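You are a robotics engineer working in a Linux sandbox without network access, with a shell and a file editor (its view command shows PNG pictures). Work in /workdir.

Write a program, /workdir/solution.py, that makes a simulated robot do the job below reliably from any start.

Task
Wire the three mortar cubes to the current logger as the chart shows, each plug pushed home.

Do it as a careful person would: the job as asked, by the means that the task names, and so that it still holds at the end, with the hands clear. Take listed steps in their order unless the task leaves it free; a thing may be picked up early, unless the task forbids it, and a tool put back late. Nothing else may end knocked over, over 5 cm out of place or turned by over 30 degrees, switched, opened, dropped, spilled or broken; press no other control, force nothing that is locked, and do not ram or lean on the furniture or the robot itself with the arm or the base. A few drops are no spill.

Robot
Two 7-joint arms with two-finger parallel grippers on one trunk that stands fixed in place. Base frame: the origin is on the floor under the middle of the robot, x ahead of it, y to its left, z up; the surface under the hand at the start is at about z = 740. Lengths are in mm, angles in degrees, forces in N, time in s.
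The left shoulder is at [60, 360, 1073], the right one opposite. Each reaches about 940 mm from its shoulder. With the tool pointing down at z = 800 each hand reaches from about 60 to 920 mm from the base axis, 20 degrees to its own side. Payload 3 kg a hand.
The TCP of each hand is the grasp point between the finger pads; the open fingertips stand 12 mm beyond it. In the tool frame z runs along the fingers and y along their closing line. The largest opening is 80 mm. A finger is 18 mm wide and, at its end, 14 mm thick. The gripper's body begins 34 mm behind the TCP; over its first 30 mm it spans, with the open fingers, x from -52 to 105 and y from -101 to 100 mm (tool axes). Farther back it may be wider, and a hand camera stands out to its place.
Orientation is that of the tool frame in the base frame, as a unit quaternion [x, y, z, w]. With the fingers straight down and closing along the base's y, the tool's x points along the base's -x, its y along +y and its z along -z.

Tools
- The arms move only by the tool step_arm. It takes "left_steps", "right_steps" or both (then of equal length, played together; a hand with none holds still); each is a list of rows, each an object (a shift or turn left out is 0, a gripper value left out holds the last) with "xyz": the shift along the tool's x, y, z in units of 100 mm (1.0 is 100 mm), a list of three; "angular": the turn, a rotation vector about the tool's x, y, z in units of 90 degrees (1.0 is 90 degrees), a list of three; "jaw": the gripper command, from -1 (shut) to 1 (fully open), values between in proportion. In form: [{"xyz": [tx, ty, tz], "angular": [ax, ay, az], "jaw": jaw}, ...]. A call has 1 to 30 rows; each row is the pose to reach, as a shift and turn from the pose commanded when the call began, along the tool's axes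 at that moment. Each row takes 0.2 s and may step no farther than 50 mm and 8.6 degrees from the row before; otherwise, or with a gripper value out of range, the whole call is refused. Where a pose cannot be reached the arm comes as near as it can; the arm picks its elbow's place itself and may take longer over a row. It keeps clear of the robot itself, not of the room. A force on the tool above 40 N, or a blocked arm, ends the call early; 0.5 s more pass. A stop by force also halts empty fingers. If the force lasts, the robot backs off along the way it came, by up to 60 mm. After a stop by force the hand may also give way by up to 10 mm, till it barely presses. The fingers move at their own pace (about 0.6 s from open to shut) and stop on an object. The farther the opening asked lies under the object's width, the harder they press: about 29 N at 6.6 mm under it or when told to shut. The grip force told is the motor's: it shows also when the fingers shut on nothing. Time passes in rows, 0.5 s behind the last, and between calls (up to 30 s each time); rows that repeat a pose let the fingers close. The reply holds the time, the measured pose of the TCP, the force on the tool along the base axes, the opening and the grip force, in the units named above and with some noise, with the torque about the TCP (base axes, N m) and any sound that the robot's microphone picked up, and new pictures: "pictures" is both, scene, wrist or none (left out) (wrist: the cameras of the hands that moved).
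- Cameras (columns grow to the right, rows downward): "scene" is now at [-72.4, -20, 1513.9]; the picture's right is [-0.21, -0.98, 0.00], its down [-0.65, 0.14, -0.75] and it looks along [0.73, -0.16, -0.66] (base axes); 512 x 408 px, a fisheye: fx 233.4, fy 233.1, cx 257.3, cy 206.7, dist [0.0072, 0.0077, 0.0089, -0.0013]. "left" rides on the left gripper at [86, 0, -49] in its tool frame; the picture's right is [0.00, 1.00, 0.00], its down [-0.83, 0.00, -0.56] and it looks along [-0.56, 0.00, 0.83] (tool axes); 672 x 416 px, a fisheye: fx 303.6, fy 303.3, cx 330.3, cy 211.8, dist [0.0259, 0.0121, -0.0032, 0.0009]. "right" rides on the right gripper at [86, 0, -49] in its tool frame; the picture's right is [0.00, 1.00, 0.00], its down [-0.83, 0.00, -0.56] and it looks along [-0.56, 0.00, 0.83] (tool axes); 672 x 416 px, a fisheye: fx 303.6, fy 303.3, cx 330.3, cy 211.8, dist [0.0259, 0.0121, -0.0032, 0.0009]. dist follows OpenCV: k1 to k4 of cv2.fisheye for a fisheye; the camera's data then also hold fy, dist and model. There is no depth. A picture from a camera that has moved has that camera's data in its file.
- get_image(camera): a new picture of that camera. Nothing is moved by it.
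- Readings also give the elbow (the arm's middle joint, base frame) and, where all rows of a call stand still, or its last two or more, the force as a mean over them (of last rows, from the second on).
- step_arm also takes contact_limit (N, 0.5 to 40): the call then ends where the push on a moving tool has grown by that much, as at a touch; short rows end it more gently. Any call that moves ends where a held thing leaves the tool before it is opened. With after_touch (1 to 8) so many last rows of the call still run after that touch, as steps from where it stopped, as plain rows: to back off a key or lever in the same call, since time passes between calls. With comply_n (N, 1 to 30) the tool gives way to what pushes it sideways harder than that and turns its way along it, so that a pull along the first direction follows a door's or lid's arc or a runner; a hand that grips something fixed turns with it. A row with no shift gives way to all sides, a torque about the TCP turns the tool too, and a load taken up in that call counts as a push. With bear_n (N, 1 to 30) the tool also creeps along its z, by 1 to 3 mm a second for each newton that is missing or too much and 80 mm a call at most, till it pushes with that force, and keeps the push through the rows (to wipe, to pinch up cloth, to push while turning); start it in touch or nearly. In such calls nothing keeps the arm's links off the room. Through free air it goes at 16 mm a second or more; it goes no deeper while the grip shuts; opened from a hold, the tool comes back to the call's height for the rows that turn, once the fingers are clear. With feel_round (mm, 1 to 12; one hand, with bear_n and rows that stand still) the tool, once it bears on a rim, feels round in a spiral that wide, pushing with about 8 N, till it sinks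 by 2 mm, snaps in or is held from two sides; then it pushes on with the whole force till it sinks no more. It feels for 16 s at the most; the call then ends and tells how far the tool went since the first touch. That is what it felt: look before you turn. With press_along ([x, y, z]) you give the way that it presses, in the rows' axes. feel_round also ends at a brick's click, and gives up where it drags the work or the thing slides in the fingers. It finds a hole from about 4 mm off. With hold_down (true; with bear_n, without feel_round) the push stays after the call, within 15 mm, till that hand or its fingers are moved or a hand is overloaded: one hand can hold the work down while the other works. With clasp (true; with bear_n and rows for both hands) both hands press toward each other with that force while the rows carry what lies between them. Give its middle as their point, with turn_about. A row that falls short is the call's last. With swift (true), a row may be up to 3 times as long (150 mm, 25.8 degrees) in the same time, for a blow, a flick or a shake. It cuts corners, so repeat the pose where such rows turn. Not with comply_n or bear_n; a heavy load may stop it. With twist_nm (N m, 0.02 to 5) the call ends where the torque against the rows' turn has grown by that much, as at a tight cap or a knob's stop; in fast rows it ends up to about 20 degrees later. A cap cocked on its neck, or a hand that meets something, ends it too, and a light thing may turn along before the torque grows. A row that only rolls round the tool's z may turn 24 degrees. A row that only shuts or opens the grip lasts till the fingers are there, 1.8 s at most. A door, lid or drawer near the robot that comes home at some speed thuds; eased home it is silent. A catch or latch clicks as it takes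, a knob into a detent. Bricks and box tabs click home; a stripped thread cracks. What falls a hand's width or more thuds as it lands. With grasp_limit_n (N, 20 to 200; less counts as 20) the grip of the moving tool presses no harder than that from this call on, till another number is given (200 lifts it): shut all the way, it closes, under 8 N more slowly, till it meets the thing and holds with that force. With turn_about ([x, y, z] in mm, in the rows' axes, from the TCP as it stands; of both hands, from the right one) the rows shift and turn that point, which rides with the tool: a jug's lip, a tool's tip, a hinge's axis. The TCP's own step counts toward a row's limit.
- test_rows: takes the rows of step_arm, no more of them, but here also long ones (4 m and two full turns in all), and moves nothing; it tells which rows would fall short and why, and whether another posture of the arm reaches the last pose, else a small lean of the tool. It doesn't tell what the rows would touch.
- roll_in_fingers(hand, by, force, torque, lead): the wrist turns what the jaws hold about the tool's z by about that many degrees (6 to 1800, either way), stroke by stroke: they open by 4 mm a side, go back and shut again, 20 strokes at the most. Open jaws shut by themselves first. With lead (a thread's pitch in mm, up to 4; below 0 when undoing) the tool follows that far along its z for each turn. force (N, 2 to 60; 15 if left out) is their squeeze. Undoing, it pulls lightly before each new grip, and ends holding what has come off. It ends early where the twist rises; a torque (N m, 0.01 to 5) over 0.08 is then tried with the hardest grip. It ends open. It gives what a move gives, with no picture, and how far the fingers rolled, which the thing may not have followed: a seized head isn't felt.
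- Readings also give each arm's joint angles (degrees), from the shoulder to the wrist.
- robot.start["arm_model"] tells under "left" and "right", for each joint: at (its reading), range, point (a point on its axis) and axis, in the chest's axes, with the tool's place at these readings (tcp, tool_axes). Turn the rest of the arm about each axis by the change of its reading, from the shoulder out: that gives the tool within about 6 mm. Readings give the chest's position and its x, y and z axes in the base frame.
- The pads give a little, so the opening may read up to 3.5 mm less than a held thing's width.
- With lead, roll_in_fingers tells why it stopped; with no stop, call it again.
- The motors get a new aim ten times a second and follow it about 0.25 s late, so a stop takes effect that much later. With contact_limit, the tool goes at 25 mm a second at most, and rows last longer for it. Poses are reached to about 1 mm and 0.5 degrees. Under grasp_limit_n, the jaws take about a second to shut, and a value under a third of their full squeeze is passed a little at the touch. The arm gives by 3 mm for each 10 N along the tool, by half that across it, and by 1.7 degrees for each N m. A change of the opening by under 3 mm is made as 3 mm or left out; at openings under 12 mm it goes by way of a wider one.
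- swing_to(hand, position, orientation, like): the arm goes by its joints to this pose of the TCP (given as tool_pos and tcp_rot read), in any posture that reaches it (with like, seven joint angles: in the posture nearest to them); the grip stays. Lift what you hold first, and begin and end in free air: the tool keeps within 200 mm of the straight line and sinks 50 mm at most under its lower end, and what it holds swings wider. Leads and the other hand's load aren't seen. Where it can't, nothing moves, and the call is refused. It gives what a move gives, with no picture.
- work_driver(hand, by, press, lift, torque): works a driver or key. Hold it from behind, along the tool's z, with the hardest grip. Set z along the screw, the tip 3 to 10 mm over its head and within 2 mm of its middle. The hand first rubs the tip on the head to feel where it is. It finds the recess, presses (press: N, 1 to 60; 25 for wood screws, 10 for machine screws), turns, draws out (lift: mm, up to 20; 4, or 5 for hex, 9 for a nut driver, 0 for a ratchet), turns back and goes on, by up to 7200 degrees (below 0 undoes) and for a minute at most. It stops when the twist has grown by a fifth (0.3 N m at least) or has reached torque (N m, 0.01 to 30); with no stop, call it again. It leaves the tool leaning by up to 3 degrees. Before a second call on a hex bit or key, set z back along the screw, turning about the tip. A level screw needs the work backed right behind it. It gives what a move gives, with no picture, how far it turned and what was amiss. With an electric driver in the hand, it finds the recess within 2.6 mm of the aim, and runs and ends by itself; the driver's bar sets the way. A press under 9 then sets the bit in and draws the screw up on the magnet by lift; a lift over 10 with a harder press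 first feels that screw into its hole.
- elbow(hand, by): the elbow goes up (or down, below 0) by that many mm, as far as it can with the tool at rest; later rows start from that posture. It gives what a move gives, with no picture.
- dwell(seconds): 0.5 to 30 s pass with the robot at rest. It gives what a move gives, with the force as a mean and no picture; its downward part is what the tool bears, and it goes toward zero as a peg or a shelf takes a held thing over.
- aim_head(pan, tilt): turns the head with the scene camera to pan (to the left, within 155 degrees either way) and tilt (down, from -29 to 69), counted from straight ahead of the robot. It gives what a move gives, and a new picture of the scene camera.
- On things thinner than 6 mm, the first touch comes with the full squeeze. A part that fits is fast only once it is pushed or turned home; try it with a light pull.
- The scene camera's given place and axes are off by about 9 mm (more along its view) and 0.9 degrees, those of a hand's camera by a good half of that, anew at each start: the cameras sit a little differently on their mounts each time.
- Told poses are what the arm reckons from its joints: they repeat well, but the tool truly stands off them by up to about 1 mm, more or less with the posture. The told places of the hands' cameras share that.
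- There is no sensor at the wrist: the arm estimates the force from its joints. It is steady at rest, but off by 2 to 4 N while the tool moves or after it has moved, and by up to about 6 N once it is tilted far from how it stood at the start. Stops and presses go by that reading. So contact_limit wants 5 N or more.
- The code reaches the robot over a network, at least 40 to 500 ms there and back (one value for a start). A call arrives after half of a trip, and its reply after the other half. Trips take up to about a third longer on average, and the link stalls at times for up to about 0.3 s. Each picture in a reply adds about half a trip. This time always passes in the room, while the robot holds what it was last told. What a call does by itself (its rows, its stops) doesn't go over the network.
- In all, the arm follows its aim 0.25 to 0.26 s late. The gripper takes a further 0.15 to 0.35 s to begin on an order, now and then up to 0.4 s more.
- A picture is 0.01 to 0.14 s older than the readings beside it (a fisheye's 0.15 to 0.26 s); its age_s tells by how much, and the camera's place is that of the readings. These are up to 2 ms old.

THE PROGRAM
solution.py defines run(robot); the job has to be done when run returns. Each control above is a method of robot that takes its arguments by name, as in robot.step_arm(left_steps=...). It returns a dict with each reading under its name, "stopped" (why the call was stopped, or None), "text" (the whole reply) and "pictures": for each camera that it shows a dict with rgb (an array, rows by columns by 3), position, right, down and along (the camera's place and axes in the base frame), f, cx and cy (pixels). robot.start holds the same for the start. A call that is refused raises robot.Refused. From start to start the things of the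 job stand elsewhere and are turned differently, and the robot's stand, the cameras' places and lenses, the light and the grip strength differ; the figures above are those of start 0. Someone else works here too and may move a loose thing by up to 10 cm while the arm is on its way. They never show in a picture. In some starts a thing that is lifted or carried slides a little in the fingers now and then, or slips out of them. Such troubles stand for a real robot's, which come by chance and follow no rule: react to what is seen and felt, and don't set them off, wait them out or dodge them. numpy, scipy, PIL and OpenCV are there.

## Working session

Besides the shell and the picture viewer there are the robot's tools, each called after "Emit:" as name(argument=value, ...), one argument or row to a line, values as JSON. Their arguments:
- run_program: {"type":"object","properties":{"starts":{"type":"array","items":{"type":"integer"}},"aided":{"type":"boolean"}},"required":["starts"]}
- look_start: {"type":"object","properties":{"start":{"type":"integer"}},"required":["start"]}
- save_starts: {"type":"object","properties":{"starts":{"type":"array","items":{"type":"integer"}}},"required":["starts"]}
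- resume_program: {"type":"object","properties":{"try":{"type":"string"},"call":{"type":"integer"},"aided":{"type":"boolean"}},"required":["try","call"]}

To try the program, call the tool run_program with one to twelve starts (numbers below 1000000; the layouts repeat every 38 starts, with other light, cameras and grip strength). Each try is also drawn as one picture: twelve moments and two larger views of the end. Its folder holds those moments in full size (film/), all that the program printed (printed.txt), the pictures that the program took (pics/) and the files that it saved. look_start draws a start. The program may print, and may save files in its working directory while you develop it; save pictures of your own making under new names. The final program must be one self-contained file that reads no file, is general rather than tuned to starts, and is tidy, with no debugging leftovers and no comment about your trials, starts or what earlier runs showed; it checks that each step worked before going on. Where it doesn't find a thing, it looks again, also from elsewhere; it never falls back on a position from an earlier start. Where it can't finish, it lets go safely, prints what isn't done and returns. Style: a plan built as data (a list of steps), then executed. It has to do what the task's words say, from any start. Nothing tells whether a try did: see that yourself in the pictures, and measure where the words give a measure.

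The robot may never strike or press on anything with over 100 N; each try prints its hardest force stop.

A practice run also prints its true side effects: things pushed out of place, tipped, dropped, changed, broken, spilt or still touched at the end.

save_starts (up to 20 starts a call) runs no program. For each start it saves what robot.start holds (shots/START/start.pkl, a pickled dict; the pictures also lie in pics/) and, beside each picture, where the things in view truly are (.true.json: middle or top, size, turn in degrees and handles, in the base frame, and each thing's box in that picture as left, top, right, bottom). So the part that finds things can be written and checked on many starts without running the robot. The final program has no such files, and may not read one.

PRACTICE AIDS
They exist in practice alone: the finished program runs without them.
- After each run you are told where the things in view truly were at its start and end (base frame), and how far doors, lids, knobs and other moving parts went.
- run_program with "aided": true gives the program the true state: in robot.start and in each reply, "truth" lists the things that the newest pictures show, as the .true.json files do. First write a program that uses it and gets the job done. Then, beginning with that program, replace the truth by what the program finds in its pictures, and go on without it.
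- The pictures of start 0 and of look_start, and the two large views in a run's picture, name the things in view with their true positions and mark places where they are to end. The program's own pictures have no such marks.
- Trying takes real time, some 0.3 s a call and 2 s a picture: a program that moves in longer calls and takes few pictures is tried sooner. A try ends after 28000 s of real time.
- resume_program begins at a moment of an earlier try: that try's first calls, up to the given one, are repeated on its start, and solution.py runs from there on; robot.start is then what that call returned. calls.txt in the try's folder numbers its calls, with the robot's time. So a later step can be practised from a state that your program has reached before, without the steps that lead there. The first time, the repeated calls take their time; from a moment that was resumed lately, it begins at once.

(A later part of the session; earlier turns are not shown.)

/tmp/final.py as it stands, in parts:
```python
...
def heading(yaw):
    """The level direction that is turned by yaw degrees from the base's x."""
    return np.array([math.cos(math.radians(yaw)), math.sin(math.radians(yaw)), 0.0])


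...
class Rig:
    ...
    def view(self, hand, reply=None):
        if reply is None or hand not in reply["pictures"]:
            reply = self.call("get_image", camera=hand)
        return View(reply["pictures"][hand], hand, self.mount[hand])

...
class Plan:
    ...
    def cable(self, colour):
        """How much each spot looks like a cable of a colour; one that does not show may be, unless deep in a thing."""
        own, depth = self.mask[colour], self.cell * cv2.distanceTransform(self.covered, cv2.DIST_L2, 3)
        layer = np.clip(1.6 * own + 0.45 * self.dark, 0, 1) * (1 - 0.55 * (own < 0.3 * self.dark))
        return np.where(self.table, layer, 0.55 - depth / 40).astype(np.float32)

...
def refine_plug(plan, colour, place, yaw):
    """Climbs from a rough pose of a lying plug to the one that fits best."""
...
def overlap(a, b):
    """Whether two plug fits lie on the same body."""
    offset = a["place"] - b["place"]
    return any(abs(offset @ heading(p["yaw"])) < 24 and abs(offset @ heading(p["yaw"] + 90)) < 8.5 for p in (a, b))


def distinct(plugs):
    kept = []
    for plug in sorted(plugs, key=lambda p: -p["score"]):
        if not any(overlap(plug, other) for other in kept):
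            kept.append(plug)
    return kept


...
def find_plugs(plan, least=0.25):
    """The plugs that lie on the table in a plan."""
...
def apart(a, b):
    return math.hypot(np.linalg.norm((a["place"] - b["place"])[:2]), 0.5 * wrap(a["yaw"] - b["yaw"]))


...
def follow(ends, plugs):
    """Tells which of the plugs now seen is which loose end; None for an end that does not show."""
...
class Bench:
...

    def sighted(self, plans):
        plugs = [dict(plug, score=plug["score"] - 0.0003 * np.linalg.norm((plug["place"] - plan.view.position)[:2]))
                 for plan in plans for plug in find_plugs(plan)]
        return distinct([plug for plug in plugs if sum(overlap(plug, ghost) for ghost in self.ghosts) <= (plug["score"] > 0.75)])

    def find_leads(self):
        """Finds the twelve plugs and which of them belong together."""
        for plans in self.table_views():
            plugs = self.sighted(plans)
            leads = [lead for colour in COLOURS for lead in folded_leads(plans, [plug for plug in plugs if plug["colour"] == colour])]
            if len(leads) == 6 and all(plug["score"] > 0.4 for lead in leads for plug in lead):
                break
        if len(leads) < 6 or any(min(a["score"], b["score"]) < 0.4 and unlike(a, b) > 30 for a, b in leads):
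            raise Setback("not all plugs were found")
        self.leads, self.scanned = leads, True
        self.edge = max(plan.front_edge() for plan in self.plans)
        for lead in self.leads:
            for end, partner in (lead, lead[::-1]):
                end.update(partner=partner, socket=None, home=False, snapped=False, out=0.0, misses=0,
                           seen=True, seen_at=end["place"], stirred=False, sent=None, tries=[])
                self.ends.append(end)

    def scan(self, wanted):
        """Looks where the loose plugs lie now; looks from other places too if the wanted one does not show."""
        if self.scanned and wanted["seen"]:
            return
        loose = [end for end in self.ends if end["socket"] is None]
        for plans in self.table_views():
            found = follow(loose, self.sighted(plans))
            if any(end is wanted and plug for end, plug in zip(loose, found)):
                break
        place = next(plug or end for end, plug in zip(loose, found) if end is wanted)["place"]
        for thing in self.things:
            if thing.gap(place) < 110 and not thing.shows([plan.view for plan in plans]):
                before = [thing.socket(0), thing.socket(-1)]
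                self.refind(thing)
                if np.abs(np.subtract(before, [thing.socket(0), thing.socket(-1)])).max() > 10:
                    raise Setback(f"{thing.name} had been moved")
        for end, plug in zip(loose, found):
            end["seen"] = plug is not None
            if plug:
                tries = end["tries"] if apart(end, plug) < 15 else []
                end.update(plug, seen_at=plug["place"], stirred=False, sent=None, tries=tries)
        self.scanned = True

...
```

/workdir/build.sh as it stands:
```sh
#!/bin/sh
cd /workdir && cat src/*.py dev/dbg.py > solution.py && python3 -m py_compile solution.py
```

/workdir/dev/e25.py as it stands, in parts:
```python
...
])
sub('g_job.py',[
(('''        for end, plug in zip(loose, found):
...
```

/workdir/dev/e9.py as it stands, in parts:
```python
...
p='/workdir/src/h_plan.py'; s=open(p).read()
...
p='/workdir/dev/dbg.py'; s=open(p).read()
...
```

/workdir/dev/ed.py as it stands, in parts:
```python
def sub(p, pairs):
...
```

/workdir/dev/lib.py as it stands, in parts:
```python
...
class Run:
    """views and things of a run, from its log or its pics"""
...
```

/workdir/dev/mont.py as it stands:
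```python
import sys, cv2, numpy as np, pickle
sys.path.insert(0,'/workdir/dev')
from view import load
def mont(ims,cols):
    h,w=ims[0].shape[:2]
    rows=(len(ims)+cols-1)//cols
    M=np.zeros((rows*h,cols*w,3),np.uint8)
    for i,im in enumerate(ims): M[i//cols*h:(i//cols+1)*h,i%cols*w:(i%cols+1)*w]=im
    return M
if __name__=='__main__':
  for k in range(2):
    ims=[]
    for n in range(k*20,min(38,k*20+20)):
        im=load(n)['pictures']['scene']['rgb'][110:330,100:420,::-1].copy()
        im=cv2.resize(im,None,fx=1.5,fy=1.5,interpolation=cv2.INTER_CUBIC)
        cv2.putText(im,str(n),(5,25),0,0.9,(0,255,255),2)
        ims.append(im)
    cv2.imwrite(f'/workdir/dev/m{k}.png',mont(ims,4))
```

View /workdir/dev/m0.png

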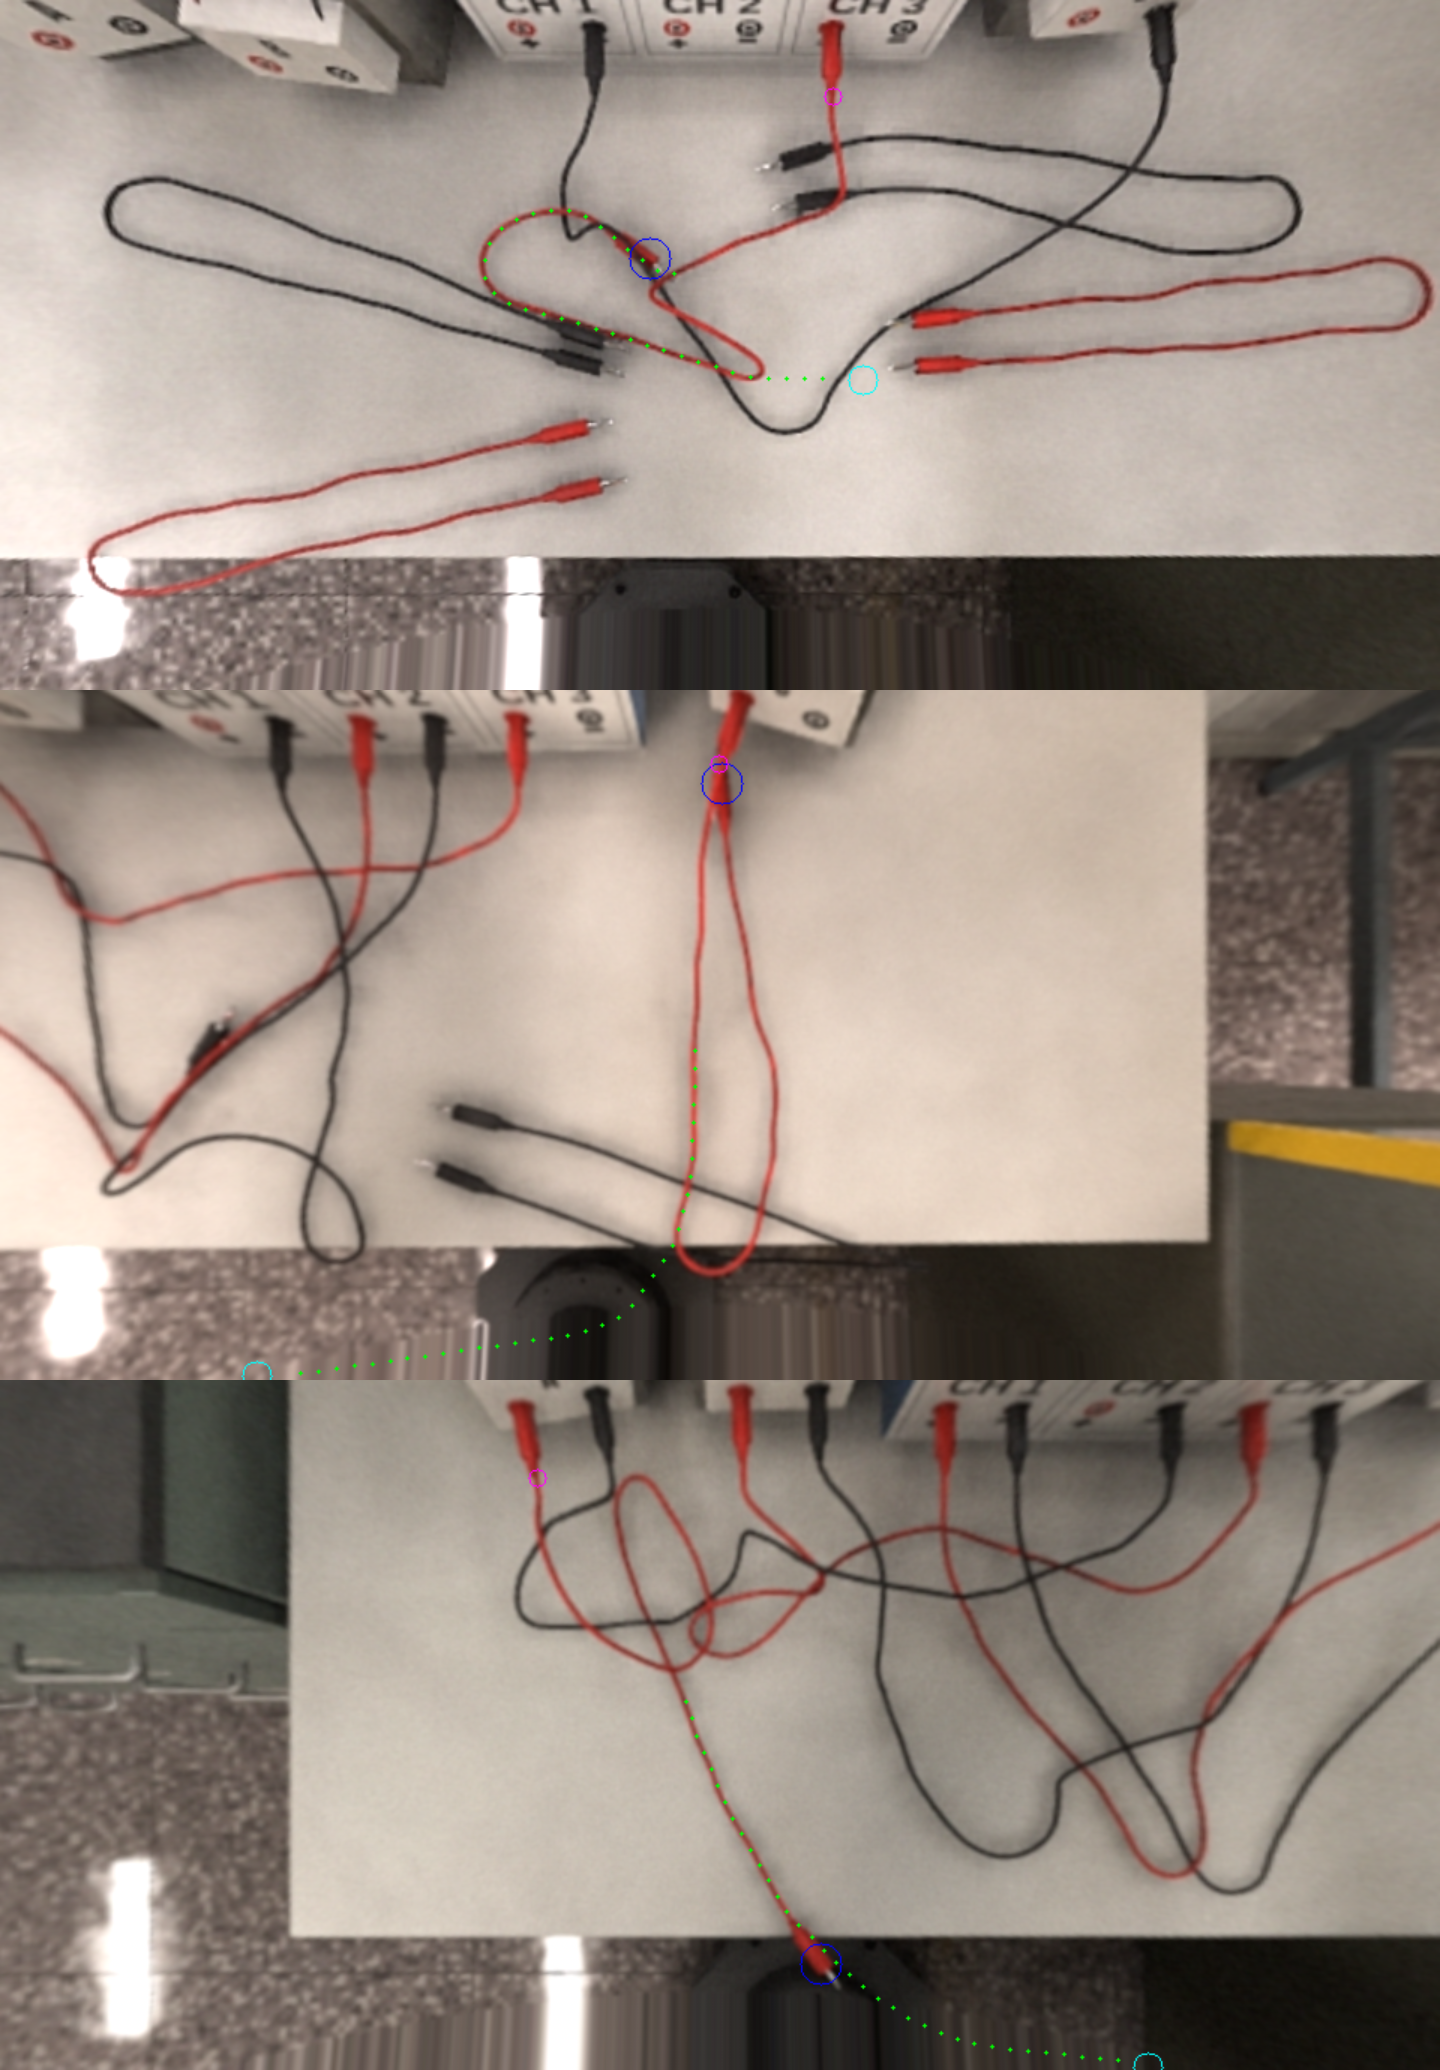

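```bash
cd /workdir/dev && cat > t53.py <<'EOF'
# for every scan in which a loose end was unseen: fit at the last seen pose versus the truth
from lib import *
rows=[]
for run in sys.argv[1:]:
    try: R=Run(run)
    except Exception as e: continue
    last={}
    for a in R.audit:
        c=a['call']
        unseen=[(j,e) for j,e in enumerate(a['ends']) if not e['seen'] and not e['socket'] and j in last]
        if unseen and 'truth' in R.L[c-1][2] and not (run=='026_start45' and c>310):
            plans=R.plans(c); tr=R.L[c-1][2]['truth']
            for j,e in unseen:
                l=last[j]
                P=[np.array(t['centre']) for t in tr if 'plug' in t['name'] and e['colour'] in t['name']]
                mid=l['place']+4*heading(l['yaw'])
                d=min([np.linalg.norm((p-mid)) for p in P] or [999])
                fits=[refine_plug(pl,e['colour'],l['place'],l['yaw']) for pl in plans]
                f=max(fits,key=lambda p:p['score'])
                print(run,c,j,e['colour'],'truth dist',round(d),'fit',round(f['score'],2),'shift',round(apart(f,l)),'lastscore',round(l['score'],2),'n',len(P),flush=True)
        for j,e in enumerate(a['ends']):
            if e['seen']: last[j]=e
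EOF
time python3 t53.py $(ls ../runs | grep -E '^02[346]_') > t53.out; wc -l t53.out; sort -k9,9gr t53.out | awk '{print $1,$2,$3,$4,$7,$9,$11,$13,$15}' | column -t | head -130
```

```text
147 t53.out
real	0m20.504s
user	0m18.479s
sys	0m2.363s
bash: column: command not found
```

```bash
cd /workdir/dev && sort -k9,9gr t53.out | awk '{print $1,$2,$3,$4,"d="$7,"fit="$9,"sh="$11,"last="$13}' | sed 's/_start/_/' | awk '{k=$1" "$3" "$5" "$8; if(c[k]++<2) print}' | paste - - 
```

```text
024_27 175 1 red d=8 fit=0.89 sh=4 last=0.82	026_45 293 8 black d=4 fit=0.8 sh=0 last=0.91
024_22 163 10 black d=4 fit=0.74 sh=1 last=0.93	026_34 270 9 black d=4 fit=0.68 sh=1 last=0.51
024_26 837 8 black d=201 fit=0.6 sh=7 last=0.53	024_26 462 0 red d=10 fit=0.55 sh=6 last=0.4
024_26 485 0 red d=10 fit=0.55 sh=6 last=0.4	024_26 885 8 black d=201 fit=0.53 sh=5 last=0.53
023_43 199 6 black d=5 fit=0.5 sh=0 last=0.4	024_30 282 9 black d=5 fit=0.49 sh=3 last=0.51
023_44 131 9 black d=17 fit=0.47 sh=5 last=0.24	024_22 280 11 black d=4 fit=0.47 sh=1 last=0.77
024_23 253 4 red d=6 fit=0.46 sh=2 last=0.68	026_45 302 5 red d=7 fit=0.45 sh=3 last=0.39
024_23 631 7 black d=5 fit=0.44 sh=1 last=0.4	026_37 241 9 black d=5 fit=0.43 sh=2 last=0.29
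026_37 261 9 black d=5 fit=0.43 sh=1 last=0.29	026_37 334 9 black d=5 fit=0.43 sh=0 last=0.17
023_44 60 8 black d=6 fit=0.41 sh=1 last=0.8	024_27 377 10 black d=6 fit=0.39 sh=1 last=0.33
023_44 148 9 black d=17 fit=0.38 sh=3 last=0.24	024_27 425 10 black d=4 fit=0.37 sh=1 last=0.36
024_23 454 9 black d=106 fit=0.36 sh=1 last=0.62	024_27 307 10 black d=5 fit=0.33 sh=1 last=0.34
026_37 348 9 black d=5 fit=0.32 sh=1 last=0.17	023_44 74 9 black d=25 fit=0.31 sh=10 last=0.87
026_34 140 9 black d=9 fit=0.28 sh=6 last=0.67	023_54 267 0 red d=5 fit=0.25 sh=0 last=0.28
023_44 314 9 black d=28 fit=0.24 sh=4 last=0.48	023_54 295 0 red d=5 fit=0.22 sh=6 last=0.28
023_54 90 0 red d=5 fit=0.21 sh=4 last=0.88	023_54 106 0 red d=5 fit=0.18 sh=4 last=0.88
024_24 611 10 black d=16 fit=0.17 sh=6 last=0.34	026_37 317 9 black d=4 fit=0.14 sh=2 last=0.17
024_27 119 3 red d=13 fit=0.01 sh=7 last=0.64	026_35 208 10 black d=10 fit=-0.06 sh=5 last=0.75
026_35 194 10 black d=10 fit=-0.08 sh=9 last=0.75	023_47 501 4 red d=5 fit=-0.13 sh=5 last=0.81
023_47 529 4 red d=5 fit=-0.13 sh=5 last=0.81	026_64 97 6 black d=25 fit=-0.16 sh=4 last=0.6
024_27 31 9 black d=236 fit=-0.28 sh=5 last=0.84	026_64 238 8 black d=126 fit=-0.4 sh=8 last=0.42
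024_24 586 11 black d=28 fit=-0.46 sh=10 last=0.62	024_24 633 11 black d=23 fit=-0.55 sh=6 last=0.62
024_24 602 11 black d=28 fit=-0.65 sh=9 last=0.62	023_58 758 1 red d=291 fit=-0.68 sh=8 last=0.85
023_58 616 1 red d=291 fit=-0.69 sh=7 last=0.85	024_24 674 11 black d=22 fit=-0.73 sh=8 last=0.62
026_40 168 0 red d=29 fit=-0.88 sh=8 last=0.86	023_47 669 4 red d=67 fit=-0.96 sh=4 last=0.51
023_47 651 4 red d=66 fit=-1.0 sh=3 last=0.51	023_44 148 8 black d=47 fit=-1.03 sh=7 last=0.8
023_44 338 8 black d=47 fit=-1.05 sh=8 last=0.8	023_58 972 0 red d=41 fit=-1.1 sh=10 last=0.46
023_47 606 4 red d=62 fit=-1.12 sh=6 last=0.51	023_47 624 4 red d=62 fit=-1.18 sh=6 last=0.51
023_47 76 9 black d=51 fit=-1.18 sh=6 last=0.51	024_23 631 0 red d=14 fit=-1.29 sh=8 last=0.62
024_23 622 0 red d=14 fit=-1.3 sh=9 last=0.62	024_26 630 0 red d=1 fit=-1.31 sh=7 last=0.6
024_26 605 0 red d=9 fit=-1.34 sh=9 last=0.6	026_61 175 9 black d=128 fit=-1.34 sh=8 last=0.79
023_43 294 10 black d=23 fit=-1.35 sh=8 last=0.73	024_26 663 0 red d=3 fit=-1.35 sh=8 last=0.78
024_22 143 7 black d=116 fit=-1.38 sh=8 last=0.61	024_24 741 11 black d=134 fit=-1.38 sh=3 last=0.31
023_58 1089 0 red d=26 fit=-1.5 sh=12 last=0.5	023_58 1089 1 red d=21 fit=-1.5 sh=12 last=0.54
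023_58 1101 0 red d=26 fit=-1.5 sh=12 last=0.5	023_58 1101 1 red d=21 fit=-1.5 sh=12 last=0.54
023_58 602 0 red d=263 fit=-1.5 sh=10 last=0.84	023_58 632 0 red d=47 fit=-1.5 sh=12 last=0.54
023_58 640 0 red d=47 fit=-1.5 sh=12 last=0.54	023_58 868 0 red d=48 fit=-1.5 sh=12 last=0.54
023_58 892 0 red d=50 fit=-1.5 sh=12 last=0.54	023_58 918 0 red d=52 fit=-1.5 sh=12 last=0.54
024_22 143 3 red d=37 fit=-1.5 sh=12 last=0.86	024_22 163 3 red d=82 fit=-1.5 sh=12 last=0.86
024_26 537 0 red d=43 fit=-1.5 sh=12 last=0.49	024_27 175 0 red d=27 fit=-1.5 sh=12 last=0.67
026_40 719 1 red d=54 fit=-1.5 sh=12 last=0.8	026_40 758 1 red d=60 fit=-1.5 sh=12 last=0.8
026_40 781 1 red d=260 fit=-1.5 sh=12 last=0.8	026_61 200 9 black d=128 fit=-1.5 sh=12 last=0.79
026_61 234 9 black d=127 fit=-1.5 sh=12 last=0.79	026_61 262 9 black d=127 fit=-1.5 sh=12 last=0.79
026_61 299 6 black d=41 fit=-1.5 sh=12 last=0.83	026_61 344 6 black d=42 fit=-1.5 sh=12 last=0.83
026_61 364 6 black d=42 fit=-1.5 sh=12 last=0.83	
```

```bash
cd /workdir/dev && cat scan2.py; cat ed.py; cat sum.py; cat verdict.py
```

```text
# cropped plans of scans from several runs: python3 scan2.py RUN:CALL[:y0]...
from lib import *
ims=[]; cache={}
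for arg in sys.argv[1:]:
    run,c,*rest=arg.split(':'); run=run.replace('_','_start')
    if run not in cache: cache={run:Run(run)}
    R=cache[run]; c=int(c)
    a=min(R.audit,key=lambda x:abs(x['call']-c)); c=a['call']
    T=R.things(c); x,y=T[0].middle[:2]; y+=float(rest[0]) if rest else 0
    vs=R.views(c); lo=np.array([x-350,y-390]); H,W=380,780
    P=grid((*lo,PLUG_Z),(1,0,0),(0,1,0),H,W)
    im=np.zeros((H,W,3),np.float32); best=np.full((H,W),1e9)
    for v in vs:
        rgb,seen=v.sample(P); d=np.linalg.norm(P-v.position,axis=-1)+1e4*(~seen)+1e3*v.behind_fingers(P)
        m=d<best; im[m]=rgb[m]; best[m]=d[m]
    im=np.ascontiguousarray(im[::-1,::-1])*(170/np.percentile(im,70))
    f=lambda p:(int(W-1-(p[1]-lo[1])),int(H-1-(p[0]-lo[0])))
    for i,e in enumerate(a['ends']):
        if e['socket']: continue
        col=(0,200,0) if e['seen'] else (255,0,255)
        cv2.putText(im,str(i),f(e['place']+42*heading(e['yaw'])+(-4,4,0)),0,0.45,col,1)
    cv2.putText(im,f'{run} c{c}',(4,H-6),0,0.55,(255,255,0),1); ims.append(im)
out(mont(ims,2))
def sub(p, pairs):
    p='/workdir/src/'+p; s=open(p).read()
    for a,b in pairs:
        if isinstance(a,tuple):
            i=s.index(a[0]); j=s.index(a[1],i) if a[1] else len(s); s=s[:i]+b+s[j:]
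        else:
            assert s.count(a)==1,(p,a,s.count(a)); s=s.replace(a,b)
    open(p,'w').write(s)
# one line for each attempt at a plug: python3 sum.py RUN...
import sys,re
for run in sys.argv[1:]:
    print('==',run); line=''
    for l in open(f'/workdir/runs/{run}/notes.txt'):
        w=l.split()
        if not w: continue
        if w[0]=='plug':
            m=re.match(r'plug (\w+) (\d+) \[\s*(\S+)\s+(\S+)\s*\] (\S+) seen (\w+) -> (.*) (\d) t (\S+) call (\d+)',l)
            if line: print(line)
            line=f"{float(m[9]):.0f}s c{m[10]} {m[1][0]}{m[2]}>{'L' if 'log' in m[7] else m[7][-1]}{m[8]} ({float(m[3]):.0f},{float(m[4]):.0f},{m[5]}){'' if m[6]=='True' else ' UNSEEN'}"
        elif w[0]=='choice': line+=f" {w[1]}/{w[2][0]} {w[6]}"
        elif w[0]=='touch' and not 9<float(w[-1])<11.7: line+=f" touch{w[1]} w{w[-1]}"
        elif w[0]=='lay': line+=' lay'
        elif w[0]=='held': line+=f' h{float(w[1]):.0f}/{float(w[2]):.0f}'
        elif w[0]=='sought': line+=' seek'
        elif w[0]=='check': line+=''
        elif w[0]=='tug': line+='.'
        elif w[0]=='feel': line+=' F'+re.search(r'\[\s*(-?\d+)',l)[1]+('!' if 'snap' in l else '')
        elif w[0]=='shove': line+=' S'+re.search(r'\[\s*(-?\d+)',l)[1]+('!' if 'snap True' in l else '')+('' if 'backed True' in l else 'u')
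        elif w[0]=='latch': line+=' L'+('!' if 'snap True' in l else '')
        elif w[0]=='refound': line+=' r'
        elif w[0]=='SETBACK': line+=' <'+' '.join(w[1:-2])[:38]+'>'
    print(line)
# from the last truths of aided runs: depth of each plug against the others of its thing
from lib import *
for run in sys.argv[1:]:
    R=Run(run); T0=R.things(R.audit[0]['call']); T=R.things(10**6)
    plugs={}
    for n,kw,r in R.L[-14:]:
        for t in r.get('truth') or []:
            if 'plug' in t['name']:
                c=np.array(t['centre'])
                k=min(((np.linalg.norm(th.socket(i)-6*heading(th.yaw)-c),j,i) for j,th in enumerate(T) for i in range(len(th.offsets))))
                if k[0]<20: plugs[k[1:]]=(c,t['name'][0])
    s=''
    for j,th in enumerate(T):
        d=[ (plugs[j,i][0]-th.socket(i))@heading(th.yaw) if (j,i) in plugs else np.nan for i in range(len(th.offsets))]
        ok=all(plugs[j,i][1]=='rb'[i%2] for i in range(len(th.offsets)) if (j,i) in plugs)
        s+=f" {th.name[-1] if j else 'L'}{np.array(d)}{'' if ok else 'COLOUR'} mv{np.linalg.norm(th.middle-T0[j].middle):.0f}/{th.yaw-T0[j].yaw:.0f}"
    print(run,s)
```

```bash
cd /workdir/dev && cat > t54.py <<'EOF'
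# ends that were seen to have moved: how well does the old pose still fit?
from lib import *
n=0
for run in sys.argv[1:]:
    try: R=Run(run)
    except Exception as e: continue
    last={}
    for a in R.audit:
        c=a['call']
        moved=[(j,e) for j,e in enumerate(a['ends']) if j in last and e['seen'] and not e['socket'] and apart(e,last[j])>15]
        if moved and not (run=='026_start45' and c>310):
            plans=R.plans(c)
            for j,e in moved:
                l=last[j]; n+=1
                f=max([refine_plug(pl,e['colour'],l['place'],l['yaw']) for pl in plans],key=lambda p:p['score'])
                if f['score']>0.05 and not any(overlap(f,o) and o['score']>f['score']-0.08 for o in a['ends'] if o['seen'] and not o['socket']):
                    print(run,c,j,e['colour'],'moved',round(apart(e,l)),'score',round(e['score'],2),'old fit',round(f['score'],2),'old score',round(l['score'],2),flush=True)
        for j,e in enumerate(a['ends']):
            if e['seen']: last[j]=e
print(n)
EOF
time python3 t54.py $(ls ../runs | grep -E '^02[346]_'); python3 scan2.py 024_26:837 024_23:454 023_44:314 024_24:611
```

```text
023_start43 294 11 black moved 18 score 0.55 old fit 0.63 old score 0.74
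023_start47 587 4 red moved 273 score 0.51 old fit 0.21 old score 0.81
023_start47 688 4 red moved 193 score 0.83 old fit 0.33 old score 0.51
024_start26 920 8 black moved 104 score 0.78 old fit 0.87 old score 0.79
024_start26 932 8 black moved 37 score 0.73 old fit 0.87 old score 0.77
026_start40 168 1 red moved 16 score 0.7 old fit 0.81 old score 0.85
569
real	1m2.361s
user	1m0.841s
sys	0m2.808s
```

View /workdir/dev/m0.png

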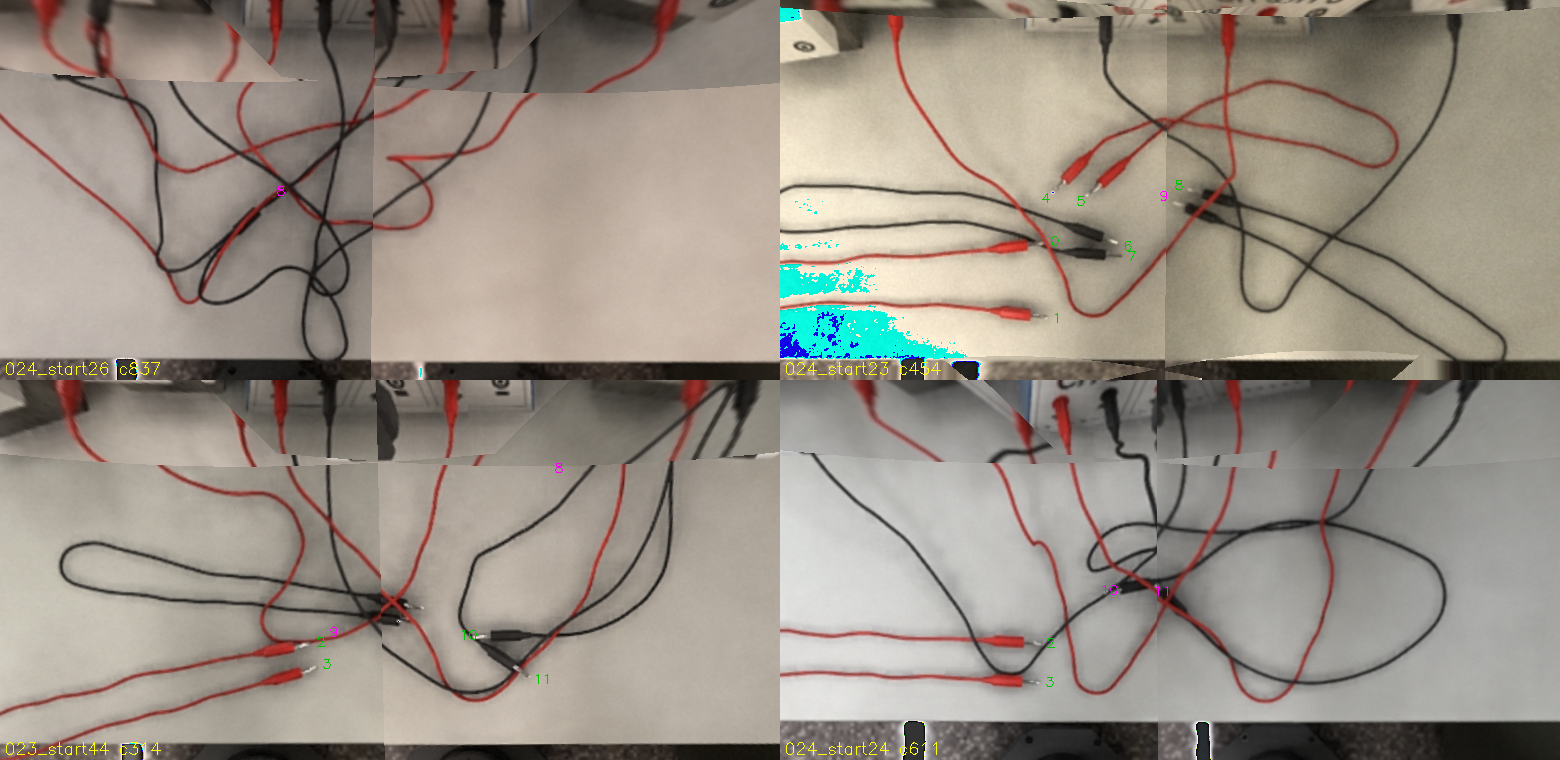

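```bash
cd /workdir/dev && python3 - <<'EOF'
from ed import sub
sub('g_job.py',[(('    def sighted(self, plans):','    def find_leads'),
'''    def sighted(self, plans, expected=()):
        """The plugs that show in some plans; where one is expected, it is enough that it shows from under a cable."""
        plugs = [dict(plug, score=plug["score"] - 0.0003 * np.linalg.norm((plug["place"] - plan.view.position)[:2]))
                 for plan in plans
                 for plug in find_plugs(plan) + [refine_plug(plan, end["colour"], end["place"], end["yaw"]) for end in expected]]
        return distinct([plug for plug in plugs if plug["score"] > 0.12
                         and sum(overlap(plug, ghost) for ghost in self.ghosts) <= (plug["score"] > 0.75)])

'''),
('found = follow(loose, self.sighted(plans))','found = follow(loose, self.sighted(plans, loose))')])
EOF
cd /workdir && ./build.sh && python3 dev/strip.py /tmp/final.py
```

```text
never used run
1938 lines; longest 137
```

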